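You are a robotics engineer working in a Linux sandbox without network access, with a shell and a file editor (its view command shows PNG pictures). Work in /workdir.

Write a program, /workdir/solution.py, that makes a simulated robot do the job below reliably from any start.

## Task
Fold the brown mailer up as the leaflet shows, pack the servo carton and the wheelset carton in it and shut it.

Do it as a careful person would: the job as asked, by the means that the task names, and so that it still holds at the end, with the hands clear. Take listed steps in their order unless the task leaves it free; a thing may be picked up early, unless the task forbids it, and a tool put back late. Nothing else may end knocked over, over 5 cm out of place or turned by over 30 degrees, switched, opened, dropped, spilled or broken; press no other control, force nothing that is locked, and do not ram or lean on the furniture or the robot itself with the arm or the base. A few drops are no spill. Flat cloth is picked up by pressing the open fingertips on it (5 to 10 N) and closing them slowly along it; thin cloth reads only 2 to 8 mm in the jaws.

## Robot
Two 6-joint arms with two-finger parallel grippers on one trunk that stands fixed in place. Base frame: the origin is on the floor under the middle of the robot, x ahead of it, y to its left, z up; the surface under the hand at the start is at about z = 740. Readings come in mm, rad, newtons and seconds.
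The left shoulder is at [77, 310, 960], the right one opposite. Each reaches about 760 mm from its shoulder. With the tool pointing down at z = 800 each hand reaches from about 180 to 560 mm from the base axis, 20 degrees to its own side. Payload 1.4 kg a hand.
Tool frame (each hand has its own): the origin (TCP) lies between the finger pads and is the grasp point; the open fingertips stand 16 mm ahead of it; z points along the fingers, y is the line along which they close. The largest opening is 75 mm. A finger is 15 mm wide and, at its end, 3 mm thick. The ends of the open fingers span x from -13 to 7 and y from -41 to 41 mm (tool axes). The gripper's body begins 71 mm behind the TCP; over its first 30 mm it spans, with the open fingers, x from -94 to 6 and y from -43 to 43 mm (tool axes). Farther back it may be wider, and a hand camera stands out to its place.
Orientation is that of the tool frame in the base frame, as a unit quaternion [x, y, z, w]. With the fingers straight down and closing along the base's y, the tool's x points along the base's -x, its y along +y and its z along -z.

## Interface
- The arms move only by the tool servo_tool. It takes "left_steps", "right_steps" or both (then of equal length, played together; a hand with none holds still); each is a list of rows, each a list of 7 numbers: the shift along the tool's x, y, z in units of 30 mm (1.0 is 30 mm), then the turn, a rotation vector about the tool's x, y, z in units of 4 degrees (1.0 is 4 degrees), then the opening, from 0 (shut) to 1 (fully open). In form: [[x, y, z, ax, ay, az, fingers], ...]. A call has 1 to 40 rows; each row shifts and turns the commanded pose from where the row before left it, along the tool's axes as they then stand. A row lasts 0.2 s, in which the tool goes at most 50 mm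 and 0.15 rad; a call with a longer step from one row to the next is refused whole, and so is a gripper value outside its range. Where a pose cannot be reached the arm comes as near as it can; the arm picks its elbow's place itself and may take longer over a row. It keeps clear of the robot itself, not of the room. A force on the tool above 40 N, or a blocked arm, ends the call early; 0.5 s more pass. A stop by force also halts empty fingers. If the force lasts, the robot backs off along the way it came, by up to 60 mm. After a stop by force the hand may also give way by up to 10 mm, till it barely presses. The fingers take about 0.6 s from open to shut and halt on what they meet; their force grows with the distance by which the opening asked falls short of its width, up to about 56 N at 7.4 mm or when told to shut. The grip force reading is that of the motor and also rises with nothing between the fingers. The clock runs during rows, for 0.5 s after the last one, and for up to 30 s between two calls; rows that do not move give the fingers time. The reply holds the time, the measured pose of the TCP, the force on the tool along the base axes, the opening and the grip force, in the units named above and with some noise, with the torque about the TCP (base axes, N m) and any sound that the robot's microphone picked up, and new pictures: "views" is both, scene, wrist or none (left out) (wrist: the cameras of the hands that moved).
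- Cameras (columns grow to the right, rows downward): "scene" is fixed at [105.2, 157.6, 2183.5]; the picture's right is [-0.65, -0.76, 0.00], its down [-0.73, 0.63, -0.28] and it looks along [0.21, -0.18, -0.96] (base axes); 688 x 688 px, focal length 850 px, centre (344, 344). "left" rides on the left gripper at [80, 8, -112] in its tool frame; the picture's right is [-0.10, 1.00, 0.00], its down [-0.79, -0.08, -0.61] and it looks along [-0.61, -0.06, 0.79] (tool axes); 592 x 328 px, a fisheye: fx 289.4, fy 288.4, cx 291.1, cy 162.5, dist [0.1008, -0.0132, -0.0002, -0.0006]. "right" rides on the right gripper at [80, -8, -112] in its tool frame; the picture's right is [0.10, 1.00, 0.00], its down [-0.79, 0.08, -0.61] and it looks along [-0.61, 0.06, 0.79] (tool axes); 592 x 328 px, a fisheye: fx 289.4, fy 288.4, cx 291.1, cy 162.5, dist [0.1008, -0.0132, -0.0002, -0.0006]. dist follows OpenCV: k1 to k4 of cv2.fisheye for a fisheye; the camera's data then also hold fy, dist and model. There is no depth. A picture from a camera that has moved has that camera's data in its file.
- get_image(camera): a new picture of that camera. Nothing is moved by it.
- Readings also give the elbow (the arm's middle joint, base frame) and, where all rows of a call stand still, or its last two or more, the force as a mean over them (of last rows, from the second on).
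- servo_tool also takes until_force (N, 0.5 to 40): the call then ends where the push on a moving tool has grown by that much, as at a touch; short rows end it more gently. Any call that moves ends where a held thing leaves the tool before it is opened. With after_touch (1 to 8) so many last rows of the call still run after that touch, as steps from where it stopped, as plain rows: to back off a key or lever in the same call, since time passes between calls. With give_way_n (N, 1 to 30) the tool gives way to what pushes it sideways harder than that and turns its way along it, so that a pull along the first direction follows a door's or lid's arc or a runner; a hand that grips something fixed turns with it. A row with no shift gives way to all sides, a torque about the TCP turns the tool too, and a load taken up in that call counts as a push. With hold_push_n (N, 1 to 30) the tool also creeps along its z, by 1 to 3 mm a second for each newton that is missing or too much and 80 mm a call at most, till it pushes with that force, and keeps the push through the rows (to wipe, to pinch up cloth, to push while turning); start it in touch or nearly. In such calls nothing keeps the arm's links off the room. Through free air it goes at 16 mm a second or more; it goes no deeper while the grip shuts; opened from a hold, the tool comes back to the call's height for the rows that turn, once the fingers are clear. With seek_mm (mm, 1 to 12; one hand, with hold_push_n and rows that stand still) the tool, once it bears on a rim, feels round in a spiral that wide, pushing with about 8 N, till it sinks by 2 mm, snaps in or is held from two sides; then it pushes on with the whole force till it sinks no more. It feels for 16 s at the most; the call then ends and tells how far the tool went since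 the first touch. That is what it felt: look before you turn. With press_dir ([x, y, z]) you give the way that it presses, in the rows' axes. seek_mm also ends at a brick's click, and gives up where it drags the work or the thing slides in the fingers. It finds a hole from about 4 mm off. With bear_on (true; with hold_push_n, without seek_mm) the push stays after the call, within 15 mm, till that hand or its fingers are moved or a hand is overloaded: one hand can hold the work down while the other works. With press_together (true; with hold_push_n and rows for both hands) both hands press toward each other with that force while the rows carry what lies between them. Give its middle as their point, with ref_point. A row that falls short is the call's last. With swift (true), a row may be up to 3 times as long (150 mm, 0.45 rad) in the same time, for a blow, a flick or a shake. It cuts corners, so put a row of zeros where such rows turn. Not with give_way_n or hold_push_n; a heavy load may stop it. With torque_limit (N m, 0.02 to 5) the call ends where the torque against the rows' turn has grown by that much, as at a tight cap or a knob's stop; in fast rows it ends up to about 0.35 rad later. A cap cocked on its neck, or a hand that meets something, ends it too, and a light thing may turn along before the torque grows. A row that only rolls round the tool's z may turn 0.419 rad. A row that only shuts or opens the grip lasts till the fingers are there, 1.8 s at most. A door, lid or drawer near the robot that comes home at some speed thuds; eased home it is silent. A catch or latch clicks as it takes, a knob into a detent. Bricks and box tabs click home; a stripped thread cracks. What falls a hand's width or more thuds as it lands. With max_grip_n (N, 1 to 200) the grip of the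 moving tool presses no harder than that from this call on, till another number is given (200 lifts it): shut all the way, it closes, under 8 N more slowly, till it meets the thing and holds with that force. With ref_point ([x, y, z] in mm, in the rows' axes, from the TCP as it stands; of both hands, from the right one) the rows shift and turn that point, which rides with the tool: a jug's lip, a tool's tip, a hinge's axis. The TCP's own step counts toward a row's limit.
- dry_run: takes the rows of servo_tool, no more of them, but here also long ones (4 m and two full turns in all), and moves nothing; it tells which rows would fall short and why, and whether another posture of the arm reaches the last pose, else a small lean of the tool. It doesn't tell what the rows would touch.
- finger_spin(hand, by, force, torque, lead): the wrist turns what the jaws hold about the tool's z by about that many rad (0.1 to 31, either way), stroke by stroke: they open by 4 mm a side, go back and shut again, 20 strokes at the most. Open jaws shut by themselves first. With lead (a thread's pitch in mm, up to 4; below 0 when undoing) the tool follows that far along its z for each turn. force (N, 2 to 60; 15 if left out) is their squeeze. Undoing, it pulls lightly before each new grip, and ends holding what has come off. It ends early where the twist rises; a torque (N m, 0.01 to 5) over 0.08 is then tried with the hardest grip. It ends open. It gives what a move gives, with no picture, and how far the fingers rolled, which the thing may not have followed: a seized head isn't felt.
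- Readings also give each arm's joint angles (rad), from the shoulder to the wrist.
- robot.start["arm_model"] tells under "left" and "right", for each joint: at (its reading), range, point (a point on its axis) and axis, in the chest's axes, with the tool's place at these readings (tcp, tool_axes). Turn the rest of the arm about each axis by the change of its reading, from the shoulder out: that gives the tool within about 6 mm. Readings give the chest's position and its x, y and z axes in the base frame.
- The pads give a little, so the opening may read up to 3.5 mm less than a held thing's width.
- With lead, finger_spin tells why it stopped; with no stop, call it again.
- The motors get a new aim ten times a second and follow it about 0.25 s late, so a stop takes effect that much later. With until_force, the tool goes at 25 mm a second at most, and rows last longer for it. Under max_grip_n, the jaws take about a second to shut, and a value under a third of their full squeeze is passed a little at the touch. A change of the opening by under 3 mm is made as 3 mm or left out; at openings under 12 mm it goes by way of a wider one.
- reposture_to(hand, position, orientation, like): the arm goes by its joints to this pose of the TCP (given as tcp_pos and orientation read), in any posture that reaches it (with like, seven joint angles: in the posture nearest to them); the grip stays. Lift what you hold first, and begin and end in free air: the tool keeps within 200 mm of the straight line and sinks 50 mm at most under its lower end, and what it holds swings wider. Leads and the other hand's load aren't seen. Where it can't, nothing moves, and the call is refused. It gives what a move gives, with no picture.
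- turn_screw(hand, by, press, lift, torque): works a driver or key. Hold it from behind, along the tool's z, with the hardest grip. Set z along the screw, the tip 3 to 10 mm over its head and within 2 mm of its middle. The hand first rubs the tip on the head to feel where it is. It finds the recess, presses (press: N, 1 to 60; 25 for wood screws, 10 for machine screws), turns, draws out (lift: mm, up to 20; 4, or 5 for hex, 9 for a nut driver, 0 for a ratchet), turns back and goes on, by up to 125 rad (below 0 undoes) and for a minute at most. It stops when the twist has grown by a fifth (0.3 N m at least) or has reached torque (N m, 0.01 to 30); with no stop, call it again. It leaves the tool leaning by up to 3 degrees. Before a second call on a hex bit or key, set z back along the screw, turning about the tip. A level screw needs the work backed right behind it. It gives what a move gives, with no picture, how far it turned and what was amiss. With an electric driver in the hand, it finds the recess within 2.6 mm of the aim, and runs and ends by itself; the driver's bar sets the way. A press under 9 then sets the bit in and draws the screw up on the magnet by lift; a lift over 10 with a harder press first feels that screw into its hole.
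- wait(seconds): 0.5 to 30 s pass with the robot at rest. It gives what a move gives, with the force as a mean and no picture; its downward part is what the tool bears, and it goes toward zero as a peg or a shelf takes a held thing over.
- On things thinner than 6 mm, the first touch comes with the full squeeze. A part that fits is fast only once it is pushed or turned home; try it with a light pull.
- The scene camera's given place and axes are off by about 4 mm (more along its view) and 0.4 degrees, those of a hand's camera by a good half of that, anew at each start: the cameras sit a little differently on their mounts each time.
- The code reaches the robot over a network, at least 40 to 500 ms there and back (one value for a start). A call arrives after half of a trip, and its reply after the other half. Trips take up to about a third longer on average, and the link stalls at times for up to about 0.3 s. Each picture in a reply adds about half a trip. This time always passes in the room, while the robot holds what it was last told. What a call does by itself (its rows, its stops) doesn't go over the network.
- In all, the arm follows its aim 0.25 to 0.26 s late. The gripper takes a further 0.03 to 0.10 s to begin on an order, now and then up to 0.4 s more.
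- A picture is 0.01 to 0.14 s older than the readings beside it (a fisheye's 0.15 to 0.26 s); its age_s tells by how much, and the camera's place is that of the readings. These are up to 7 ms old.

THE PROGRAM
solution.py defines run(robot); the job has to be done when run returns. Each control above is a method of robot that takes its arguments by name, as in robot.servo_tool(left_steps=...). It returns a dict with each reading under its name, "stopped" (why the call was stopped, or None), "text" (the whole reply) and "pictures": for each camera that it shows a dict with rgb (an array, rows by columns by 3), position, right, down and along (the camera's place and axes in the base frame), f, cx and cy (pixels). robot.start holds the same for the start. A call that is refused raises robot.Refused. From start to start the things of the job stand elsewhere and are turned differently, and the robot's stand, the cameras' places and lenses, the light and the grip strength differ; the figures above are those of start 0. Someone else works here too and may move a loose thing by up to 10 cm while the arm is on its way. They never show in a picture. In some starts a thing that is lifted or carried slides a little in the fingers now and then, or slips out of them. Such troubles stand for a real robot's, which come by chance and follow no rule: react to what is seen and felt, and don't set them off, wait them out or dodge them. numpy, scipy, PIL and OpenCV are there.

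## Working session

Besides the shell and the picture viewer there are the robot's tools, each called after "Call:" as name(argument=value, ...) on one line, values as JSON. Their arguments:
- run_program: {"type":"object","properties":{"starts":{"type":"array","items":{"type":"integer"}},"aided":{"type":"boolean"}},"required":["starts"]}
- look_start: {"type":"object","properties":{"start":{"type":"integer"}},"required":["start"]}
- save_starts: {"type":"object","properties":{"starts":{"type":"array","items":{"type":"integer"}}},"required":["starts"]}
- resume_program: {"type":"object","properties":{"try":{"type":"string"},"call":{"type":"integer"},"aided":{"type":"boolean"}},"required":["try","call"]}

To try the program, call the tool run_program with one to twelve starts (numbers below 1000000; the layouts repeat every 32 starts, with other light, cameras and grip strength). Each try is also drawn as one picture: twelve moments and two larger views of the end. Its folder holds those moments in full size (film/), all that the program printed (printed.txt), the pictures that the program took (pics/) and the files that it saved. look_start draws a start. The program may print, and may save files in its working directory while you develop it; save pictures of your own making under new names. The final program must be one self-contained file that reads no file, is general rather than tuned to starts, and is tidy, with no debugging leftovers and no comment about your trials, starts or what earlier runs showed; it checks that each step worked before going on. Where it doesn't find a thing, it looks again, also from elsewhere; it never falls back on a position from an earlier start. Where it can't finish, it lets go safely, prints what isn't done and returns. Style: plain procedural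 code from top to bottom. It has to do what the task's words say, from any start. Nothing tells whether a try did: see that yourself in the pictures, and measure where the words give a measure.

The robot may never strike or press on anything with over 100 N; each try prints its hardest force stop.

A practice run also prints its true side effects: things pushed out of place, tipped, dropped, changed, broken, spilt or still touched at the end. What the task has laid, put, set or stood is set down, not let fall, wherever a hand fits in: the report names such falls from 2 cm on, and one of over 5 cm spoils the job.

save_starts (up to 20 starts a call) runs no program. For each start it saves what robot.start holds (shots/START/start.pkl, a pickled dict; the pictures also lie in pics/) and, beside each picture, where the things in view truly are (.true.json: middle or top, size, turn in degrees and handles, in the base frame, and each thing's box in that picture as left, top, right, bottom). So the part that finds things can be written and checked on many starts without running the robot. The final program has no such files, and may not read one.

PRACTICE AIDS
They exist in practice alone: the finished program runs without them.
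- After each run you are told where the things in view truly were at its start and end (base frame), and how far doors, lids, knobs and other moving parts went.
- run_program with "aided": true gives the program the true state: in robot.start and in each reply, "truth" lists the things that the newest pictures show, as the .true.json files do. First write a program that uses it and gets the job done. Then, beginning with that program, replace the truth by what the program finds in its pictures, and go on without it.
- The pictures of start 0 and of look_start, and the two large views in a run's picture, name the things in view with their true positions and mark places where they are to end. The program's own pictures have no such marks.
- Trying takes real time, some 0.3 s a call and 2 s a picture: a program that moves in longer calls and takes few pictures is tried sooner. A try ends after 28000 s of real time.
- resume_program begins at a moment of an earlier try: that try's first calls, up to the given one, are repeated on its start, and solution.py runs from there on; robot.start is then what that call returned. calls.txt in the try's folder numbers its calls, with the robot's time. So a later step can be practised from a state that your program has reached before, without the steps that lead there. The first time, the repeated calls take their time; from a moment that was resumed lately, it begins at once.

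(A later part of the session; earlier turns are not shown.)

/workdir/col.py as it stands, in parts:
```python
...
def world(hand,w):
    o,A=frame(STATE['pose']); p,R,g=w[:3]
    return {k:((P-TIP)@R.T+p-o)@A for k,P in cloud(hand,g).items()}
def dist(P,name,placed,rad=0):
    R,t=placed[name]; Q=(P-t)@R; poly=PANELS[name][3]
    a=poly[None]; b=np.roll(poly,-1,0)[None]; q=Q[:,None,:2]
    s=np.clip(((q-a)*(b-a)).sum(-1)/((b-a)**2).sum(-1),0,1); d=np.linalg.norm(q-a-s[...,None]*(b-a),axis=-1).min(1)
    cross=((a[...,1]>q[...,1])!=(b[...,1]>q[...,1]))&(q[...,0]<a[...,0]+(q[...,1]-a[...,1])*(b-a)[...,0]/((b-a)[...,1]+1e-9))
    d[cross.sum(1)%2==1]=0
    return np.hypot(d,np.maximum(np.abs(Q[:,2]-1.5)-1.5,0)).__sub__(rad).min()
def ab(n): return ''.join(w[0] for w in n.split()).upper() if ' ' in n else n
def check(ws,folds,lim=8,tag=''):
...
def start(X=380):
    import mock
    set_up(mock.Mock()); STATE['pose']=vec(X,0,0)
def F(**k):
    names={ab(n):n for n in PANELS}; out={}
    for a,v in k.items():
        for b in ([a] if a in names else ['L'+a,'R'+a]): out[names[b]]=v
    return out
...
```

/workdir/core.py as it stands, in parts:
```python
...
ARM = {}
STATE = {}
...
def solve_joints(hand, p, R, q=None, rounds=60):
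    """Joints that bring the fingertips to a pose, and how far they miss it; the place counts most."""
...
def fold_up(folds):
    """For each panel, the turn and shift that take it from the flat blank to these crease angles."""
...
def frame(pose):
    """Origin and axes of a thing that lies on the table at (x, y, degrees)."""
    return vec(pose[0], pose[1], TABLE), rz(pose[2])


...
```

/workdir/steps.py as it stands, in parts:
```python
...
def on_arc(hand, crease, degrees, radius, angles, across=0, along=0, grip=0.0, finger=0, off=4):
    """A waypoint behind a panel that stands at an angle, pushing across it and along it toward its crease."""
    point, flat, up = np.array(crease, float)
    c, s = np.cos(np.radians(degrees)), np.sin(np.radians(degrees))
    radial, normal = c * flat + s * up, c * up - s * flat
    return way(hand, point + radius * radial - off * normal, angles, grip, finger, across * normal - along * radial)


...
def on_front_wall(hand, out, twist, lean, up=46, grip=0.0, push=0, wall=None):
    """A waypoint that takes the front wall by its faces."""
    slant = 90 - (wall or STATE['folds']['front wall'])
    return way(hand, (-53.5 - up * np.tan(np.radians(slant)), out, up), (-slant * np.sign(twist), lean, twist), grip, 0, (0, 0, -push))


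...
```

```bash
cd /workdir && cat runs/048_start2/notes.txt | sed 's/  */ /g; s/\[ /[/g; s/ \]/]/g' | cut -c1-190 | awk '/flap polar/{c++} c>=3' | sed -n 8,150p
```

```text
197 370 122 polar 105 33 short [-0.7 3. -1.5] lead [3.9 -3.7 2.5] give [-1.3 -1. 0.6]
198 370 140 polar 125 29 short [-2.9 3.7 -2.7] lead [0.6 -2.1 0.6] give [-1.2 -1.1 0.6]
199 372 flap polar 129 30 r [34.6 66.2 26.] f [0.8 -0.7 -0.5]
202 379 nudged r [39.5 113.2 121.7] f [-0.5 2.1 1.]
206 look [421.5 0.1 -0.3] err [4.5 3.1 0.7] wrong 0 [328] bw=82 | BW=80.5 FW=89.8 LBE=75.5 LFE=75.6 lid=5.4 RFE=79.0
208 ~ FW=82
211 look [421.5 -0.1 -0.4] err [4.5 2.9 0.6] wrong 0 [] bw=82 | LBE=75.5 LFE=75.6 RBE=71.7 RFE=79.0
217 ~ LBE=89
217 402 ear pinched 2.4 l [23.6 89.5 19.7] f [-0.1 0.1 0.2]
218 ~ BW=84
219 look [423.5 2.1 0.8] err [4.5 2.1 -0.2] wrong 0 [] bw=87 | BW=83.9 FW=81.8 LBE=88.1 LFE=74.8 lid=4.9 RFE=78.8
221 ~ BW=82 L=-8
221 410 eased r [82.2 58.6 150.1] f [0. 0.6 0.8]
225 ~ L=-1
226 418 edge r [-2.5 230.9 -3.6] f [-0. -7. -6.9]
227 421 peel 28 polar 31 118 r [2.6 188.8 57.3] f [-0.1 -2.2 -0.5]
228 ~ RWT=12 RIW=9 LFE=74
229 look [424.9 2.1 1.9] err [4.9 2.1 -0.1] wrong 0 [] bw=83 l=-1 | BW=81.4 FW=82.4 LBE=88.0 LFE=74.5 RIW=9.4 RWT=12.2
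233 429 before r [-3.1 239.7 5.8] f [0.3 -0.3 0.5]
234 ~ RWT=14
234 431 under r [-4.9 201.5 4.7] f [-0. -0.5 0.3]
235 ~ RBE=86 ROW=75 RIW=17 RFE=86
235 434 up polar 89 102 r [-6.9 90.2 103.1] f [0. 0.1 -0.5]
237 ~ RBE=90 RWT=23 RFE=90
237 438 roll [-7. 59.2 105.1] r [-7.4 95.8 55.5] f [0.3 0.8 0.3]
238 ~ RBE=95 RWT=34 RIW=25 RFE=96
238 439 roll [-6.4 47.9 93.2] r [-6.6 90.4 48.4] f [1.7 -3.9 -2.7]
239 ~ RBE=100 RIW=26 RFE=102
239 442 roll [-3.4 40.7 65.] r [-2.9 89.5 47.] f [-0. -2.5 -2.5]
240 ~ RBE=95 RIW=56 RFE=95 LBE=88
240 444 roll [-0. 48. 38.] r [0.1 89.1 35.9] f [0.3 -1.9 -4.2]
241 ~ RBE=94 RIW=81 RFE=92
241 445 roll [1.4 62.5 25.3] r [1.4 90.3 25.5] f [0.5 -1.3 -3.9]
242 ~ RBE=90 RIW=111 RFE=90 FW=83 LBE=86 LFE=72
242 448 squeezed 35: 8.8 gf 35.4 r [12.8 86.4 20.1] f [9.2 -1.7 -12.6]
243 ~ RIW=104
243 450 slid r [25.6 84.4 15.5] f [2.3 -0.3 -3.1]
244 ~ RBE=91 RIW=108
245 454 palm 8 w 12.4 lean 49.8 F 18 r [28.4 84.9 20.1] f [3.1 -0.5 -8.6]
247 ~ RBE=90 RIW=110
247 458 squeezed 35: 8.8 gf 32.1 r [29.1 85.4 17.6] f [1.7 -0.6 -4.1]
249 ~ LBE=76 LFE=57
251 ~ LFE=59
252 look [434.3 6.3 2.6] err [4.3 2.3 0.6] wrong 2 [] bw=82 l=-1 | BW=81.8 FW=82.8 LBE=75.6 LFE=59.4 RBE=89.5 RFE=89.5 RIW=110.6
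259 ~ FW=82
259 478 pinched 2.8 l [-60.8 52.1 45.5] f [-0.4 -0.1 0.7]
260 ~ RIW=111 FW=88
261 look [436.2 6.6 2.] err [4.2 2.6 0.] wrong 0 [] bw=82 l=-1 | BW=81.8 FW=88.5 LBE=75.6 LFE=59.5 RBE=89.5 RFE=89.5 RIW=111.1
262 ~ RIW=104
262 482 slid r [28.2 85.6 15.4] f [0.7 -0.4 -0.6]
263 ~ RIW=107
264 ~ RBE=91 RIW=109
264 487 palm 8 w 11.4 lean 50.3 F 16 r [31.7 87.3 20.5] f [1.9 -0.8 -7.8]
265 489 palm 14 w 11.2 lean 50.3 F 23 r [31.2 87.4 20.1] f [1.8 -0.5 -11.]
266 491 palm 20 w 11.2 lean 49.8 F 27 r [28.6 89.7 14.9] f [1.3 -0.2 -14.]
267 493 palm 26 w 11.2 lean 49.6 F 31 r [26.1 90.8 13.2] f [1.9 0.1 -18.2]
269 ~ RBE=90 RIW=110
269 498 squeezed 35: 8.6 gf 30.4 r [31.1 86.8 18.1] f [0.5 -0.6 -2.7]
274 look [440.4 7.8 2.4] err [7.4 2.8 0.4] wrong 0 [] bw=83 l=-1 | BW=81.9 FW=89.5 LBE=75.5 LFE=59.5 RBE=89.5 RFE=89.5 RIW=110.8
280 ~ LBE=90
280 515 ear pinched 2.0 l [23.8 88.6 18.9] f [-0.1 0.5 0.3]
281 ~ BW=89 RLW=-0 LFE=57
282 look [441.2 10.3 2.6] err [7.2 2.3 0.6] wrong 0 [] bw=88 l=-1 | BW=89.0 FW=89.4 LBE=90.9 LFE=56.8 RBE=89.6 RFE=89.6 RIW=111.4
283 ~ RIW=106
283 520 slid r [27. 85.4 16.] f [1.5 -0.4 -1.7]
284 ~ RIW=111 FW=86 LFE=58
285 ~ RIW=108 LFE=59
285 524 palm 8 w 8.6 lean 47.1 F 23 r [27.1 87.9 17.5] f [2. -1. -2.7]
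286 ~ RIW=104
286 527 palm 14 w 8.6 lean 47.3 F 26 r [24.9 89.2 15.8] f [2. -0.6 -7.1]
287 ~ RIW=102
287 529 palm 20 w 8.6 lean 46.9 F 30 r [22.1 91. 10.9] f [1.6 -0.2 -10.4]
289 ~ BW=91 LFE=51
 >> 289 ['heard: click, click']
289 533 squeezed 35: 8.8 gf 35.9 r [31.1 87.9 16.7] f [0.1 -0.7 -2.4]
291 ~ FW=87 LBE=76 LFE=41
293 ~ L=-4 LFE=60
294 look [443.6 11.9 3.2] err [6.6 3.9 1.2] wrong 0 [] bw=88 l=-1 | BW=90.2 FW=87.3 LBE=75.6 LFE=59.5 lid=-3.8 RBE=89.5 RFE=89.5 RIW=100.5
298 ~ BW=90
301 ~ FW=83
301 553 pinched 2.8 l [-60.2 50.8 45.8] f [0.2 -0.8 -0.8]
302 ~ FW=89
303 look [442.4 12.2 2.7] err [4.4 2.2 0.7] wrong 0 [] bw=87 l=-1 | BW=89.2 FW=89.3 LBE=75.6 LFE=59.5 lid=-4.7 RBE=89.5 RFE=89.5 RIW=100.8
304 ~ L=-1
304 556 slid r [28.2 87.3 15.5] f [0.2 -0.5 -0.4]
306 ~ RIW=91 FW=91
306 561 palm 8 w 9.2 lean 48.8 F 18 r [27.5 88.2 17.4] f [1.8 -0.7 -5.7]
307 ~ RIW=90
307 564 palm 14 w 9.2 lean 49.2 F 22 r [27.4 88.5 17.6] f [2.2 -0.5 -10.5]
308 566 palm 20 w 9.2 lean 48.9 F 27 r [25.4 89.6 14.5] f [1.9 -0.1 -13.5]
310 ~ L=-3 FW=90
310 570 squeezed 35: 8.8 gf 29.1 r [30.3 86. 15.7] f [0.7 -0.6 -3.]
311 ~ BW=89
313 ~ RWT=89 L=-2
318 look [443.6 12.2 3.1] err [4.6 2.2 0.1] wrong 0 [1284, 190, 134] bw=89 l=-1 | FW=89.8 LBE=75.6 LFE=59.5 RBE=89.5 RFE=89.5 RIW=90.2 RWT=89.2
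325 597 pinched 2.8 r [-53.4 51. 46.4] f [-0. -0.4 -0.7]
328 look [420.6 2.4 -0.2] err [4.6 2.4 -0.2] wrong 0 [] l=-1 | BW=88.9 FW=89.9 LBE=75.6 LFE=59.5 RBE=89.5 RFE=89.5 RIW=90.2
330 ~ BW=85 L=-9
330 605 eased l [76.3 63.1 150.2] f [0.9 0.3 -0.2]
334 ~ BW=88 L=-1
335 614 edge l [-7.2 227.8 -3.7] f [0.3 -6.1 -5.1]
336 616 peel 28 polar 33 109 l [3.1 178.8 56.1] f [-0.3 -0.2 2.6]
337 ~ LWT=2 LLW=3
338 look [421.6 -2.4 -1.7] err [5.6 3.6 0.3] wrong 0 [] l=-2 | BW=88.0 FW=90.0 LBE=75.5 LFE=59.5 LWT=2.5 RBE=89.5 RFE=89.5 RIW=90.2
342 624 before l [-2.8 239.8 6.3] f [-0.1 -0.8 -0.3]
343 625 under l [-5.2 203.8 8.2] f [0.8 -2.3 -1.4]
344 ~ LLW=1
344 629 up polar 88 105 l [-4.9 92.2 106.8] f [-0.2 -0.6 -0.9]
346 632 roll [-6.5 63.1 107.9] l [-6.2 99.6 58.5] f [0.8 -1.7 -1.1]
347 634 roll [-11.5 44.1 93.] l [-11.3 85.9 48.] f [0.8 -1.2 -1.3]
348 636 roll [-12.7 31.6 62.8] l [-11.6 81.2 42.6] f [-1. 1.1 0.9]
349 ~ LFE=55
349 638 roll [-9.8 42.3 34.] l [-9.1 82. 30.7] f [-0.6 0.5 0.4]
350 ~ LFE=48
350 640 roll [-4.6 57.8 22.6] l [-4.4 86.6 22.1] f [-0.3 0.2 -0.6]
351 ~ LBE=63 LFE=59
351 643 squeezed 35: 0.0 gf 0.0 l [20.1 86.8 9.9] f [0.2 0.2 -0.2]
352 ~ LBE=39 LFE=50
354 ~ LBE=60 LFE=60
359 look [421.1 -4.4 -1.3] err [5.1 1.6 0.7] wrong 0 [-16493, -16044, -15287] l=-2 low=0 lwt=9 liw=2 | FW=89.9 LBE=59.5 LFE=59.5 LWT=2.5 RBE=89.5 RFE=89.5 RIW=90.2 RWT=89.2
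366 669 pinched 2.8 r [-53.4 50.3 46.1] f [0. 0.3 1.]
368 look [423.7 -3.1 -1.3] err [5.7 2.9 0.7] wrong 0 [] l=-1 low=-3 lwt=9 liw=1 | BW=88.2 FW=90.0 LBE=59.5 LFE=59.5 LWT=2.5 RBE=89.5 RFE=89.5 RIW=90.2
370 ~ BW=85 L=-10
370 676 eased l [79. 61.1 147.8] f [-1.2 1.3 1.8]
374 ~ BW=88 L=-1
375 684 edge l [-6.3 232.8 -3.8] f [0.1 -7.2 -6.6]
376 686 peel 28 polar 32 114 l [2. 184.6 56.9] f [-0.3 -1.3 1.7]
377 ~ LIW=2 LWT=12
378 look [423.2 -9.9 -1.9] err [5.2 3.1 0.1] wrong 3 [] l=-2 low=5 lwt=8 liw=1 | BW=88.0 FW=90.2 LBE=59.5 LFE=59.6 LIW=1.7 LWT=12.4 RBE=89.5 RFE=89.5 RIW=90.2
381 694 before l [0.8 241.2 7.3] f [-0.1 -0.8 -0.3]
382 ~ LIW=4 LWT=16
382 695 under l [-6. 204.8 6.1] f [0.9 -2.6 -1.4]
383 ~ LIW=1 LWT=25
383 699 up polar 88 104 l [-4.8 91.1 105.] f [-0.3 0.1 -0.7]
385 702 roll [-7. 64.1 105.1] l [-6.9 100.9 55.2] f [0.4 -1.8 -1.6]
386 ~ LFE=63
386 704 roll [-9.8 44.7 92.8] l [-9.5 86.8 47.3] f [0.6 -1.7 -2.1]
387 706 roll [-11.7 34.3 63.6] l [-10.8 82.6 44.2] f [0.3 -0.6 -1.9]
388 ~ LFE=57
388 708 roll [-7. 43.1 33.2] l [-6.3 82.9 29.9] f [-1.2 0.5 1.6]
389 ~ LFE=49
389 710 roll [-3.3 56.6 23.3] l [-3. 85.3 22.8] f [0.2 0. -1.7]
390 ~ LFE=60
```

```bash
cd /workdir && cat runs/048_start15/notes.txt | sed 's/  */ /g; s/\[ /[/g; s/ \]/]/g' | cut -c1-170 | grep -v " roll \| short \| before " | awk '/flap polar/{c++} c>=1' | sed -n 1,118p
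```

```text
148 291 flap polar 132 36 l [-27.1 60.4 21.5] f [-0.4 -1. -0.2]
162 309 flap polar 131 30 l [37.3 65.1 24.5] f [1.5 -2.1 -0.7]
 >> 165 ['the right forearm leant on something, up to 6 N']
165 315 nudged l [42.5 118.3 120.8] f [-0.6 0.1 0.7]
 >> 166 ['the right forearm leant on something, up to 5 N']
169 look [417.4 1. 0.1] err [-1.6 -0. 0.1] wrong 0 [406] bw=82 | BW=80.7 FW=90.4 LBE=73.6 LFE=77.9 lid=5.4
174 look [417. 0.5 0.1] err [-2. -0.5 0.1] wrong 0 [] bw=81 | LBE=73.6 LFE=77.9
181 340 pinched 2.7 l [-61.2 50.5 45.3] f [0.3 -0.8 -1.3]
183 look [418.6 0. 0.1] err [-1.4 -1. 0.1] wrong 0 [] bw=80 | BW=78.9 FW=90.2 LBE=73.6 LFE=77.9 lid=5.4
196 356 flap polar 127 39 r [-23.4 61.6 22.] f [-1.3 1.3 1.9]
210 373 flap polar 133 31 r [35.4 64.1 25.4] f [0.5 0.2 0.6]
213 380 nudged r [38.2 115.9 122.] f [-0.4 0.9 0.5]
217 look [416.8 0.3 -0.9] err [-2.2 0.3 0.1] wrong 0 [210] bw=82 | BW=80.5 FW=90.8 LBE=73.6 LFE=77.9 lid=6.2 RFE=74.8
219 ~ FW=83
222 look [416.8 -0.2 -0.9] err [-2.2 -0.2 0.1] wrong 0 [] bw=82 | LBE=73.6 LFE=77.9 RBE=73.4 RFE=74.8
228 ~ LBE=88
228 402 ear pinched 2.1 l [21.3 90.2 17.9] f [-1.2 0. 3.]
229 ~ BW=79
230 look [420.5 3.7 0.5] err [-2.5 1.7 0.5] wrong 3 [] bw=83 | BW=79.1 FW=82.8 LBE=87.9 LFE=78.0 lid=5.6 RFE=74.6
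232 ~ L=-6
232 409 eased r [81. 60.6 149.1] f [0.1 0.4 0.7]
236 ~ L=-0
237 417 edge r [-4.3 227.1 -1.7] f [0.3 -6.2 -5.9]
238 419 peel 28 polar 32 118 r [1.4 188.3 60.] f [-0. -2.1 0.2]
239 ~ RIW=13 RWT=9
240 look [421.7 4.9 2.1] err [-3.3 1.9 0.1] wrong 0 [] bw=81 l=-2 | BW=78.1 FW=83.0 LBE=87.6 LFE=77.3 RIW=12.6 RWT=8.9
245 ~ BW=78 RWT=10
245 429 under r [-4.6 200.7 5.9] f [-0.2 0.4 0.4]
246 ~ RFE=87 ROW=76 RIW=22 RWT=18 RBE=86
246 432 up polar 89 104 r [-5.2 90.6 105.1] f [0.5 -0.2 -0.2]
247 ~ ROW=77
248 ~ RFE=90 ROW=90 RBE=90
249 ~ RFE=105 ROW=92 RIW=32 RWT=27 RBE=98
250 ~ LFE=77 RIW=35 RWT=62
251 ~ RFE=99 RIW=72 RWT=65
252 ~ RFE=92 ROW=91 RIW=97 RWT=60 RBE=94
253 ~ LFE=72 FW=84 RFE=90 LBE=84 RIW=121 RWT=58 RBE=90
253 445 squeezed 35: 8.7 gf 38.1 r [15.9 85.6 23.8] f [9. -1.8 -11.9]
254 ~ LFE=70 RWT=50
254 446 slid r [24.4 83. 18.3] f [3.4 -0.5 -2.8]
256 ~ LBE=83 BW=79 RWT=54
256 451 palm 8 w 12.7 lean 49.4 F 20 r [26.9 84.3 22.3] f [4.8 -0.8 -9.5]
258 ~ LFE=69 RWT=59
258 454 squeezed 35: 9.1 gf 33.8 r [29. 85.8 20.2] f [2.3 -0.9 -4.5]
260 ~ LFE=54 LBE=74
262 ~ LFE=62
263 look [436.8 8.4 3.] err [-2.2 0.4 0.] wrong 53 [] bw=81 l=-2 | BW=80.1 FW=84.3 LFE=61.5 RBE=89.9 RFE=89.9 RIW=120.6 ROW=90.4 RWT=58.9
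270 ~ BW=80
270 473 pinched 2.9 l [-58.5 50.1 46.1] f [0.8 -1.6 -3.]
272 look [440.3 8.3 2.4] err [-0.7 -0.7 0.4] wrong 71 [] bw=82 l=-2 | BW=80.4 FW=84.2 LBE=73.7 LFE=61.5 RBE=89.9 RFE=89.9 RIW=120.6 ROW=90.4 RWT=59.0
273 ~ FW=89 RIW=117
273 476 slid r [23.4 84.3 18.] f [3.4 -0.5 -3.1]
274 ~ RIW=121
275 ~ RWT=60
275 481 palm 8 w 8.5 lean 47.7 F 23 r [22.3 84.9 20.5] f [5.3 -0.8 -7.8]
276 ~ RIW=119
276 483 palm 14 w 8.5 lean 47.7 F 29 r [21.2 84.1 20.1] f [6.1 -0.6 -12.5]
277 ~ FW=90 RWT=62
277 485 palm 20 w 8.5 lean 46.7 F 31 r [16.9 87.8 12.3] f [4.6 -0. -14.2]
278 ~ RIW=117
278 487 palm 26 w 8.5 lean 46.5 F 37 r [15.3 87.4 11.1] f [5.1 0.3 -18.4]
280 492 squeezed 35: 8.5 gf 33.4 r [27.6 83.5 17.8] f [2.4 -0.5 -4.6]
285 look [445.7 12.5 3.] err [-0.3 0.5 -0.] wrong 17 [] bw=82 l=-2 | BW=81.1 FW=90.3 LFE=61.5 RBE=89.9 RFE=89.8 RIW=118.1 ROW=90.3 RWT=61.6
291 ~ LBE=89 RIW=118
291 508 ear pinched 2.2 l [23.3 87. 20.7] f [-0.3 -0.2 0.9]
292 ~ BW=82
293 look [446.7 12.8 3.3] err [0.7 -0.2 0.3] wrong 37 [] bw=84 l=-2 | BW=81.8 LBE=89.4 LFE=61.6 RBE=89.9 RFE=89.9 RIW=118.9 ROW=90.3 RWT=60.8
294 ~ RIW=114 RWT=60
294 512 slid r [28.6 83.7 19.1] f [1.7 -0.3 -2.]
295 ~ RIW=119
296 516 palm 8 w 8.5 lean 48.5 F 19 r [26.1 85.7 21.4] f [4.6 -1. -7.8]
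297 ~ RWT=61
297 518 palm 14 w 8.5 lean 48.4 F 25 r [25. 85.5 20.6] f [4.6 -0.6 -11.5]
298 520 palm 20 w 8.5 lean 48.0 F 27 r [21.7 86.3 17.9] f [5.2 -0.3 -15.7]
300 ~ LFE=57 LBE=87 BW=86 RIW=117 RWT=62
300 524 squeezed 35: 8.6 gf 39.7 r [31. 85.2 19.9] f [1.6 -0.7 -4.2]
302 ~ LFE=50 LBE=74
304 ~ LFE=62 FW=85
305 look [448.7 15.8 3.5] err [-0.3 0.8 0.5] wrong 24 [] bw=85 l=-2 | BW=85.9 FW=84.9 LFE=61.5 RBE=89.8 RFE=89.8 RIW=117.7 ROW=90.3 RWT=62.0
312 543 pinched 2.9 l [-61.3 51.9 43.2] f [0.2 -0.8 -0.5]
313 ~ FW=86 RIW=118 RWT=61
314 look [452. 14.6 2.9] err [-1. 0.6 -0.1] wrong 15 [] bw=87 l=-2 | BW=85.8 FW=86.4 LBE=73.7 LFE=61.5 RBE=89.9 RFE=89.9 RIW=118.5 ROW=90.3 RWT=61.1
315 ~ FW=89 BW=84 RWT=57
315 547 slid r [29.8 84.1 19.8] f [1.3 -0.3 -2.5]
316 ~ RIW=121 RWT=59
317 ~ RIW=120
317 552 palm 8 w 8.5 lean 48.5 F 17 r [27.3 85.7 21.1] f [2.7 -0.7 -5.7]
318 ~ FW=90 RWT=61
318 554 palm 14 w 8.5 lean 48.9 F 22 r [26. 84.9 21.1] f [3.6 -0.4 -11.1]
319 ~ RIW=118
319 556 palm 20 w 8.5 lean 48.6 F 26 r [23.2 85.1 18.5] f [4. -0. -15.]
320 ~ RWT=62
320 558 palm 26 w 8.5 lean 47.7 F 30 r [19.5 87.2 12.3] f [3.4 0.4 -17.8]
322 562 squeezed 35: 8.5 gf 33.9 r [30.7 82.6 19.3] f [1.9 -0.4 -4.6]
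327 look [451.6 18.9 3.5] err [-0.4 0.9 0.5] wrong 82 [] bw=85 l=-2 | BW=83.5 FW=90.9 LFE=61.6 RBE=89.9 RFE=89.8 RIW=118.3 ROW=90.3 RWT=61.3
333 ~ LFE=82 LBE=87
333 578 ear pinched 2.2 l [19. 88.4 16.4] f [-1.4 0.1 3.2]
334 ~ BW=81
335 look [450.7 17.8 5.2] err [-0.3 -0.2 0.2] wrong 79 [] bw=83 l=-2 | BW=80.6 LBE=87.1 LFE=81.7 RBE=89.9 RFE=89.9 RIW=118.5 ROW=90.3 RWT=61.2
336 ~ RIW=117 RWT=56
336 582 slid r [30.3 83.4 19.2] f [0.9 -0.2 -1.3]
337 ~ RIW=120 RWT=60
338 ~ LFE=83 RIW=119 RWT=61
338 587 palm 8 w 9.0 lean 49.3 F 15 r [30.4 86. 21.6] f [1.3 -0.5 -5.2]
339 589 palm 14 w 9.0 lean 49.7 F 19 r [29.6 84.8 21.5] f [2.4 -0.2 -10.5]
340 ~ RIW=117 RWT=62
340 591 palm 20 w 8.8 lean 49.2 F 24 r [26.8 85.8 18.5] f [2.2 0.1 -13.7]
342 595 squeezed 35: 8.5 gf 31.4 r [33.8 84.1 21.4] f [1.3 -0.6 -4.4]
344 ~ LFE=78 LBE=74 RIW=119 RWT=61
347 look [452.2 19.5 5.2] err [-0.8 -0.5 0.2] wrong 98 [] bw=82 l=-2 | BW=80.5 FW=91.1 LFE=78.0 RBE=89.9 RFE=89.9 RIW=118.8 ROW=90.4 RWT=60.8
353 ~ FW=87
353 612 pinched 3.6 l [-60.9 50.2 44.3] f [1.6 -2.8 -5.6]
355 look [450.9 20.1 5.4] err [-2.1 0.1 0.4] wrong 125 [] bw=82 l=-2 | BW=80.7 FW=87.5 LBE=73.7 LFE=77.9 RBE=89.9 RFE=89.9 RIW=119.1 ROW=90.4 RWT=60.5
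356 ~ FW=90 RWT=57
356 618 slid r [31. 85.4 20.2] f [1.2 -0.5 -2.5]
357 ~ RIW=120 RWT=59
358 622 palm 8 w 8.5 lean 49.2 F 16 r [28. 86.6 22.3] f [3.6 -0.8 -7.7]
359 624 palm 14 w 8.5 lean 49.1 F 19 r [27.5 86.5 22.] f [3.6 -0.6 -11.1]
```

```bash
cd /workdir && cat > t.py <<'E'
from col import *
from steps import *
start(417)
def ear_angle(hand,w,name,folds):
    P=np.vstack(list(world(hand,w).values()))
    for a in range(178,-10,-1):
        if dist(P,name,fold_up({**folds,name:a}))<.3: return a+1
h='left'
print('front')
cr=((-54, 85, 22), (0, 1, 0), (1, 0, 0))
for deg,ang in ((140,(48,11,-16)),(155,(48,11,-16)),(165,(48,11,-16)),(160,(45,5,-20))):
    w=on_arc(h,cr,deg,36,ang,off=6); f=F(FW=90,BW=82,BE=85)
    a=ear_angle(h,w,'left front ear',f); check({h:w},{**f,'left front ear':a},tag=f'{deg} {ang} ear {a}')
print('back')
for BW in (90,80):
  sl=np.tan(np.radians(90-BW))
  for z,r in ((28,36),):
    cr=((54+z*sl, 85, z), (0, 1, 0), (-1, 0, 0))
    for deg,ang in ((0,(50,-8,0)),(0,(45,20,0)),(0,(35,35,0)),(45,(45,20,0)),(45,(35,35,0)),(90,(35,35,0)),(120,(30,35,0)),(140,(60,-2,-37)),(150,(25,38,0)),(160,(25,38,0)),(160,(30,38,-15)),(160,(35,35,-30)),(160,(20,40,0))):
        w=on_arc(h,cr,deg,r,ang,off=6); f=F(FW=90,BW=BW,FE=85)
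        a=ear_angle(h,w,'left back ear',f); check({h:w,'right':on_front_wall('right',50,90,34,wall=90)},{**f,'left back ear':a or 0},tag=f'BW{BW} {deg} {ang} ear {a}')
E
python3 t.py
```

```text
front
140 (48, 11, -16) ear 153 l[19, 35, 136, -32, 61, 51] outer-tip:LFE4 outer:FW3,LFE2 inner-tip:LFE3 inner:FW2,LFE0
155 (48, 11, -16) ear 179 l[20, 35, 137, -34, 62, 52] outer-tip:FW5,LFE5 outer:FW0,LFE0 inner-tip:FW6,LFE6 inner:FW0,LFE0
165 (48, 11, -16) ear 179 l[21, 34, 138, -35, 62, 53] outer-tip:FW0,LFE0 outer:FW0,LFE0 inner-tip:FW1,LFE0 inner:FW0,LFE0
160 (45, 5, -20) ear 179 l[21, 34, 134, -24, 61, 52] outer-tip:FW3,LFE3 outer:FW0,LFE0 inner-tip:FW4,LFE4 inner:FW0,LFE0
back
BW90 0 (50, -8, 0) ear 6 l[5, 68, 59, 58, 40, -1] outer-tip:LBE0 outer:LBE4 inner-tip:LBE0 inner:LBE4 | r[31, 27, 118, 16, 61, -54] outer-tip:FW0 outer:FW0 inner-tip:FW0 inner:FW0 | gap185 tool/tool
BW90 0 (45, 20, 0) ear 16 l[7, 42, 112, -6, 52, 27] outer-tip:LBE4 outer:LBE3 inner-tip:LBE3 inner:LBE1 | r[31, 27, 118, 16, 61, -54] outer-tip:FW0 outer:FW0 inner-tip:FW0 inner:FW0 | gap161 tool/tool
BW90 0 (35, 35, 0) ear 27 l[13, 35, 127, -26, 71, 32] outer:LBE4 inner-tip:LBE7 inner:LBE0 body:LLW7 | r[31, 27, 118, 16, 61, -54] outer-tip:FW0 outer:FW0 inner-tip:FW0 inner:FW0 | gap136 tool/tool
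BW90 45 (45, 20, 0) ear 51 l[8, 39, 119, -11, 53, 28] outer-tip:LBE2 outer:LBE8 inner-tip:LBE1 inner:LBE4 | r[31, 27, 118, 16, 61, -54] outer-tip:FW0 outer:FW0 inner-tip:FW0 inner:FW0 | gap149 tool/tool
BW90 45 (35, 35, 0) ear 53 l[15, 32, 133, -30, 72, 34] outer-tip:LBE3 outer:LBE4 inner-tip:LBE1 inner:LBE0 | r[31, 27, 118, 16, 61, -54] outer-tip:FW0 outer:FW0 inner-tip:FW0 inner:FW0 | gap122 tool/tip
BW90 90 (35, 35, 0) ear 91 l[20, 31, 135, -33, 75, 37] outer-tip:LBE3 outer:LFE8 inner-tip:LFE7,LBE1 inner:LFE4,LBE7,LLW3 | r[31, 27, 118, 16, 61, -54] outer-tip:FW0 outer:FW0 inner-tip:FW0 inner:FW0 | gap96 tool/tip
BW90 120 (30, 35, 0) ear 117 l[25, 31, 131, -26, 82, 37] outer-tip:LBE2 outer:LFE0,LLW0 inner-tip:LBE1 inner:LFE1,LBE7,LLW0 body:LLW4 | r[31, 27, 118, 16, 61, -54] outer-tip:FW0 outer:FW0 inner-tip:FW0 inner:FW0 | gap71 tool/tip
BW90 140 (60, -2, -37) ear 137 l[14, 46, 132, -50, 55, 68] outer-tip:LBE2 outer:LFE1 inner-tip:LBE1 inner:LFE2 | r[31, 27, 118, 16, 61, -54] outer-tip:FW0 outer:FW0 inner-tip:FW0 inner:FW0 | gap114 tool/tool
BW90 150 (25, 38, 0) ear 149 l[29, 32, 127, -24, 90, 37] outer-tip:LBE2 outer:LFE3,LBE6,LLW0 inner-tip:LBE1 inner:lid3,LBE3,LLW0 body:lid0,TF5,LLW0 | r[31, 27, 118, 16, 61, -54] outer-tip:FW0 outer:FW0 inner-tip:FW0 inner:FW0 | gap53 tool/tip
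BW90 160 (25, 38, 0) ear 159 l[29, 33, 126, -23, 90, 38] outer-tip:LBE1 outer:LFE6,LBE3,LLW0 inner-tip:LBE1 inner:lid0,LBE2,LLW0 body:lid0,TF2,LLW0 | r[31, 27, 118, 16, 61, -54] outer-tip:FW0 outer:FW0 inner-tip:FW0 inner:FW0 | gap53 tool/tip
BW90 160 (30, 38, -15) ear 158 l[32, 33, 129, -28, 100, 53] outer-tip:LBE1 outer:LFE0,LBE7,LLW5 inner-tip:LBE0 inner:LBE4,LLW0 body:lid5,LLW1 | r[31, 27, 118, 16, 61, -54] outer-tip:FW0 outer:FW0 inner-tip:FW0 inner:FW0 | gap54 tool/tip
BW90 160 (35, 35, -30) ear 157 l[34, 33, 130, -29, 108, 68] outer-tip:LBE2 outer:LFE5 inner-tip:LBE0 inner:LBE7 body:FW3,LFE0 | r[31, 27, 118, 16, 61, -54] outer-tip:FW0 outer:FW0 inner-tip:FW0 inner:FW0 | gap57 tool/tool
BW90 160 (20, 40, 0) ear 159 l[31, 33, 125, -21, 96, 36] outer-tip:LBE1 outer:lid7,LFE7,LBE3,LLW0 inner-tip:LBE1 inner:lid0,LBE2,LLW0 body:lid0,TF4,LLW0 | r[31, 27, 118, 16, 61, -54] outer-tip:FW0 outer:FW0 inner-tip:FW0 inner:FW0 | gap48 tool/tip
BW80 0 (50, -8, 0) ear 7 l[5, 70, 56, 60, 40, -1] outer-tip:LBE1 outer:LBE3 inner-tip:LBE1 inner:LBE2 | r[31, 27, 118, 16, 61, -54] outer-tip:FW0 outer:FW0 inner-tip:FW0 inner:FW0 | gap188 tool/tool
BW80 0 (45, 20, 0) ear 19 l[7, 43, 110, -5, 52, 27] outer-tip:LBE6 outer:LBE4 inner-tip:LBE4 inner:LBE0 | r[31, 27, 118, 16, 61, -54] outer-tip:FW0 outer:FW0 inner-tip:FW0 inner:FW0 | gap162 tool/tool
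BW80 0 (35, 35, 0) ear 32 l[13, 35, 125, -25, 71, 32] outer:LBE6 inner:LBE1 | r[31, 27, 118, 16, 61, -54] outer-tip:FW0 outer:FW0 inner-tip:FW0 inner:FW0 | gap137 tool/tool
BW80 45 (45, 20, 0) ear 50 l[8, 39, 118, -10, 52, 28] outer-tip:LBE2 outer:LBE6 inner-tip:LBE1 inner:LBE3 | r[31, 27, 118, 16, 61, -54] outer-tip:FW0 outer:FW0 inner-tip:FW0 inner:FW0 | gap150 tool/tool
BW80 45 (35, 35, 0) ear 54 l[15, 32, 132, -30, 72, 34] outer-tip:LBE5 outer:LBE5 inner-tip:LBE1 inner:LBE1 | r[31, 27, 118, 16, 61, -54] outer-tip:FW0 outer:FW0 inner-tip:FW0 inner:FW0 | gap124 tool/tip
BW80 90 (35, 35, 0) ear 91 l[19, 32, 134, -32, 75, 37] outer-tip:LBE3 inner-tip:LBE1 inner:LFE5,LBE7 | r[31, 27, 118, 16, 61, -54] outer-tip:FW0 outer:FW0 inner-tip:FW0 inner:FW0 | gap97 tool/tip
BW80 120 (30, 35, 0) ear 117 l[24, 31, 130, -26, 82, 37] outer-tip:LBE2 outer:LFE3 inner-tip:LBE1 inner:LFE3 | r[31, 27, 118, 16, 61, -54] outer-tip:FW0 outer:FW0 inner-tip:FW0 inner:FW0 | gap72 tool/tip
BW80 140 (60, -2, -37) ear 137 l[14, 46, 130, -49, 55, 67] outer-tip:LBE1 outer:LFE4 inner-tip:LBE1 inner:LFE6 | r[31, 27, 118, 16, 61, -54] outer-tip:FW0 outer:FW0 inner-tip:FW0 inner:FW0 | gap114 tool/tool
BW80 150 (25, 38, 0) ear 149 l[28, 33, 126, -23, 90, 37] outer-tip:LBE2 outer:LFE5 inner-tip:LBE1 inner:LBE6 | r[31, 27, 118, 16, 61, -54] outer-tip:FW0 outer:FW0 inner-tip:FW0 inner:FW0 | gap56 tool/tip
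BW80 160 (25, 38, 0) ear 159 l[29, 33, 125, -22, 90, 37] outer-tip:LBE1 outer:LBE7,LLW6 inner-tip:LBE1 inner:LBE5,LLW7 | r[31, 27, 118, 16, 61, -54] outer-tip:FW0 outer:FW0 inner-tip:FW0 inner:FW0 | gap56 tool/tip
BW80 160 (30, 38, -15) ear 158 l[32, 33, 128, -28, 100, 53] outer-tip:LBE1 outer:LFE3 inner-tip:LBE0 | r[31, 27, 118, 16, 61, -54] outer-tip:FW0 outer:FW0 inner-tip:FW0 inner:FW0 | gap57 tool/tool
BW80 160 (35, 35, -30) ear 157 l[34, 34, 129, -28, 108, 68] outer-tip:LBE2 outer:LFE7 inner-tip:LBE0 body:FW6,LFE0 | r[31, 27, 118, 16, 61, -54] outer-tip:FW0 outer:FW0 inner-tip:FW0 inner:FW0 | gap58 tool/tool
BW80 160 (20, 40, 0) ear 159 l[31, 33, 124, -20, 96, 36] outer-tip:LBE1 outer:LBE7 inner-tip:LBE1 inner:LBE6 | r[31, 27, 118, 16, 61, -54] outer-tip:FW0 outer:FW0 inner-tip:FW0 inner:FW0 | gap51 tool/tip
```

```bash
cd /workdir && cat > t.py <<'E'
from col import *
from steps import *
import itertools
start(417)
h='left'
def score(cr,deg,r,ang,ear,f):
    w=on_arc(h,cr,deg,r,ang,off=6); W=world(h,w)
    q,m=solve_joints(h,*w[:2])
    if m>.5: return None
    placed=fold_up({**f,ear:deg+2})
    P=np.vstack([W[k] for k in W if 'tip' not in k]); 
    far=np.vstack([W['body'],W['cam']]+[W[k][np.linalg.norm(W[k]-(w[0]-frame(STATE['pose'])[0]),axis=1)>30] for k in ('outer','inner')])
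    d={ab(n):dist(P if n!=ear else far,n,placed) for n in ('front wall','back wall','lid','tuck flap','left lid wing','left front ear','left back ear')}
    d['T']=P[:,2].min()
    lim=np.degrees(np.minimum(q-ARM[h]['limits'][:,0],ARM[h]['limits'][:,1]-q)).min()
    return min(min(d.values()),lim/1.5),{k:round(v) for k,v in d.items() if v<12},np.degrees(q).round().astype(int).tolist()
for name,cr,ear,f in (('front',((-54,85,26),(0,1,0),(1,0,0)),'left front ear',F(FW=90,BW=88,BE=85)),('back',((54,85,26),(0,1,0),(-1,0,0)),'left back ear',F(FW=90,BW=89,FE=85))):
  for deg in (90,125,158):
    res=[]
    for ang in itertools.product((30,40,50,58),(-15,-5,5,15,25,35),(-45,-30,-15,0,15,30)):
        s=score(cr,deg,36,ang,ear,f)
        if s: res.append((round(s[0],1),ang,s[1],s[2]))
    res.sort(key=lambda x:-x[0])
    print(name,deg)
    for x in res[:6]: print('   ',x)
E
python3 t.py
```

```text
front 90
    (np.float64(21.0), (58, -5, -30), {}, [9, 42, 135, -38, 44, 54])
    (np.float64(20.6), (58, 25, 0), {}, [10, 41, 140, -50, 47, 44])
    (np.float64(20.3), (58, 5, -15), {}, [9, 41, 132, -32, 42, 44])
    (np.float64(19.6), (50, 35, 15), {}, [11, 38, 138, -41, 49, 31])
    (np.float64(18.6), (58, 15, -15), {}, [11, 41, 142, -51, 51, 52])
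    (np.float64(18.4), (58, -15, -45), {}, [9, 43, 138, -46, 46, 64])
front 125
    (np.float64(9.1), (58, -5, -30), {'LFE': 9, 'LBE': 11}, [13, 42, 135, -41, 47, 58])
    (np.float64(8.8), (58, -15, -45), {'FW': 11, 'LFE': 9}, [13, 44, 138, -49, 49, 68])
    (np.float64(8.7), (58, 5, -15), {'LFE': 10, 'LBE': 9}, [13, 42, 132, -36, 45, 48])
    (np.float64(8.3), (50, -15, -45), {'FW': 12, 'LFE': 8}, [14, 39, 135, -32, 53, 66])
    (np.float64(8.3), (58, 35, 15), {'FW': 11, 'LFE': 8}, [13, 44, 137, -53, 44, 41])
    (np.float64(7.8), (50, -5, -30), {'LFE': 8, 'LBE': 9}, [15, 38, 132, -26, 53, 55])
front 158
    (np.float64(2.7), (58, 5, 0), {'FW': 5, 'LLW': 3, 'LFE': 3, 'LBE': 3}, [14, 44, 121, -14, 37, 32])
    (np.float64(2.3), (58, -5, -15), {'FW': 4, 'LLW': 2, 'LFE': 2, 'LBE': 7}, [14, 44, 124, -21, 39, 42])
    (np.float64(1.5), (50, 5, 0), {'FW': 5, 'LLW': 3, 'LFE': 2, 'LBE': 5}, [17, 41, 119, -5, 45, 29])
    (np.float64(1.3), (50, 15, 15), {'FW': 4, 'LLW': 1, 'LFE': 2, 'LBE': 1}, [17, 41, 117, -3, 43, 19])
    (np.float64(1.2), (58, 15, 15), {'FW': 6, 'LLW': 1, 'LFE': 3, 'LBE': 2}, [14, 45, 117, -8, 35, 21])
    (np.float64(0.7), (50, -15, -30), {'FW': 1, 'LLW': 1, 'LFE': 1, 'LBE': 6}, [15, 41, 124, -14, 45, 50])
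back 90
    (np.float64(16.2), (58, -15, -30), {}, [6, 49, 114, -11, 36, 43])
    (np.float64(15.4), (58, -5, -15), {}, [7, 49, 109, -2, 35, 32])
    (np.float64(15.2), (58, 25, 15), {}, [7, 47, 116, -16, 35, 24])
    (np.float64(14.3), (58, 35, 30), {}, [7, 49, 112, -11, 30, 14])
    (np.float64(13.9), (58, 15, 0), {}, [8, 45, 119, -20, 39, 33])
    (np.float64(13.2), (58, 5, -15), {}, [8, 45, 122, -25, 42, 43])
back 125
    (np.float64(5.5), (58, -5, -30), {'LLW': 9, 'LFE': 6}, [11, 46, 124, -33, 46, 56])
    (np.float64(5.4), (58, -15, -30), {'LLW': 5, 'LFE': 11, 'LBE': 12}, [10, 50, 113, -15, 37, 47])
    (np.float64(3.6), (30, 25, -45), {'FW': 8, 'LFE': 4, 'LBE': 10}, [34, 30, 127, -11, 109, 80])
    (np.float64(3.3), (50, -15, -45), {'LLW': 6, 'LFE': 3}, [13, 43, 124, -24, 52, 64])
    (np.float64(3.1), (58, -15, -45), {'LFE': 3}, [11, 46, 128, -41, 48, 67])
    (np.float64(3.1), (58, 25, 0), {'LLW': 6, 'LFE': 3}, [12, 45, 129, -44, 49, 46])
back 158
    (np.float64(2.1), (58, -15, -45), {'BW': 3, 'LLW': 2, 'LFE': 7, 'LBE': 3}, [13, 48, 124, -39, 49, 68])
    (np.float64(1.0), (30, 35, -30), {'FW': 5, 'LLW': 7, 'LFE': 1, 'LBE': 10}, [35, 33, 126, -20, 110, 67])
    (np.float64(0.0), (30, -15, -45), {'BW': 0, 'lid': 0, 'LLW': 0, 'LBE': 0}, [17, 44, 102, 13, 63, 63])
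    (np.float64(0.0), (30, -15, -30), {'BW': 0, 'lid': 0, 'LLW': 0, 'LBE': 0}, [17, 51, 88, 29, 59, 46])
    (np.float64(0.0), (30, -15, -15), {'BW': 0, 'lid': 0, 'LLW': 0, 'LBE': 0}, [17, 60, 70, 48, 57, 29])
    (np.float64(0.0), (30, -15, 0), {'BW': 0, 'lid': 0, 'LLW': 0, 'LBE': 0}, [19, 72, 45, 69, 57, 13])
```

```bash
cd /workdir && cat runs/048_start15/notes.txt | sed 's/  */ /g; s/\[ /[/g; s/ \]/]/g' | cut -c1-150 | awk '$1+0>=360 || $2+0>=360' | grep -v " roll \| short \| before \|look\|palm\|slid\|eased\|pinched" | head -90
```

```text
210 373 flap polar 133 31 r [35.4 64.1 25.4] f [0.5 0.2 0.6]
213 380 nudged r [38.2 115.9 122.] f [-0.4 0.9 0.5]
237 417 edge r [-4.3 227.1 -1.7] f [0.3 -6.2 -5.9]
238 419 peel 28 polar 32 118 r [1.4 188.3 60.] f [-0. -2.1 0.2]
245 429 under r [-4.6 200.7 5.9] f [-0.2 0.4 0.4]
246 432 up polar 89 104 r [-5.2 90.6 105.1] f [0.5 -0.2 -0.2]
253 445 squeezed 35: 8.7 gf 38.1 r [15.9 85.6 23.8] f [9. -1.8 -11.9]
258 454 squeezed 35: 9.1 gf 33.8 r [29. 85.8 20.2] f [2.3 -0.9 -4.5]
280 492 squeezed 35: 8.5 gf 33.4 r [27.6 83.5 17.8] f [2.4 -0.5 -4.6]
300 524 squeezed 35: 8.6 gf 39.7 r [31. 85.2 19.9] f [1.6 -0.7 -4.2]
322 562 squeezed 35: 8.5 gf 33.9 r [30.7 82.6 19.3] f [1.9 -0.4 -4.6]
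342 595 squeezed 35: 8.5 gf 31.4 r [33.8 84.1 21.4] f [1.3 -0.6 -4.4]
360 ~ RIW=119 RWT=60
363 632 squeezed 35: 8.5 gf 32.8 r [32. 85.4 19.] f [1. -0.6 -3.8]
364 ~ ROW=89 RIW=110 RWT=53
366 ~ RFE=87 BW=79 ROW=51 RIW=72 RWT=34 RBE=78
368 ~ FW=82 RFE=80
377 ~ LBE=89
378 ~ RFE=79 LBE=88 BW=81
381 ~ LFE=76 L=-9
384 ~ RFE=88 ROW=82 RBE=88 L=-1
386 ~ RFE=90 ROW=90 RBE=90
387 ~ LFE=75 RIW=77 RWT=36
388 ~ RIW=99 RWT=46
389 ~ ROW=89 RIW=109 RWT=51
390 ~ LFE=74 LBE=86 ROW=90 RIW=120 RWT=59
390 680 squeezed 35: 8.8 gf 34.2 r [2.8 87.5 15.4] f [9.5 -1.4 -9.8]
391 ~ RIW=113 RWT=62
392 ~ RIW=117 RWT=63
393 ~ RIW=114 RWT=66
395 ~ LFE=71 FW=83 LBE=84
395 690 squeezed 35: 9.0 gf 31.6 r [27. 85.1 18.1] f [1.5 -0.4 -3.]
397 ~ LFE=59 LBE=74
399 ~ LFE=62
406 ~ RIW=115
407 ~ RWT=65
408 ~ FW=89
410 ~ RIW=112 RWT=62
411 ~ RIW=118
412 ~ FW=91
417 ~ FW=90
417 731 squeezed 35: 8.5 gf 33.4 r [27.2 84.3 17.9] f [1.8 -0.4 -4.1]
428 ~ LBE=90
429 ~ BW=82
431 ~ RIW=112
432 ~ RIW=117
433 ~ RIW=112 RWT=68
434 ~ RIW=110 RWT=70
437 ~ LFE=56 LBE=88 BW=86 RIW=108 RWT=72
437 764 squeezed 35: 8.8 gf 32.1 r [31. 85.3 20.5] f [0.6 -0.4 -2.7]
439 ~ LFE=50 LBE=74
441 ~ LFE=62 FW=86
449 ~ FW=82
450 ~ FW=88 RIW=110 RWT=71
452 ~ FW=90 BW=83 RIW=108 RWT=66
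453 ~ RIW=112 RWT=68
454 ~ FW=91
455 ~ RIW=110 RWT=70
456 ~ RIW=108 RWT=73
457 ~ BW=87 RIW=100 RWT=81
 >> 457 ['heard: click, click']
459 ~ RLW=0
459 800 squeezed 35: 8.8 gf 31.7 r [29.4 83. 17.7] f [0.3 0.1 -2.]
482 ~ FW=90 BW=84 L=-10
486 ~ BW=88 L=-1
487 845 edge l [-3.4 232.1 -3.5] f [0. -7.5 -10.1]
488 847 peel 28 polar 34 111 l [8.4 180.2 58.2] f [-0.5 -0.7 -2.]
489 ~ LWT=2
494 855 under l [-1.1 203.2 7.2] f [1.1 -1.9 -1.1]
495 858 up polar 87 104 l [-1.2 93.8 105.4] f [1.3 -2.9 -1.9]
500 ~ LFE=56
501 ~ LFE=49
502 ~ LFE=62 LBE=58 LLW=0
502 872 squeezed 35: 0.0 gf 20.7 l [23.1 89.6 9.9] f [-1.4 -0.1 4.1]
503 ~ LBE=32
505 ~ LBE=56
521 ~ BW=84 L=-11
525 ~ BW=88 L=-1
526 912 edge l [-2.7 234.3 -3.2] f [-0. -8. -11.1]
527 914 peel 28 polar 31 119 l [1.9 189.7 58.2] f [0. -2.1 -1.5]
528 ~ LWT=13 LIW=3
534 ~ LOW=1 LWT=16 LIW=5
534 924 under l [-2.8 205.6 8.] f [1.4 -3.5 -2.2]
535 ~ LOW=-0 LWT=25
535 927 up polar 86 104 l [-1.2 94.7 105.6] f [1.4 -3.4 -2.1]
536 ~ LIW=2
540 ~ LFE=57
541 ~ LFE=49
542 ~ LFE=62
542 940 squeezed 35: 0.0 gf 8.4 l [24.5 89.8 10.8] f [-1.1 -0.4 3.5]
```

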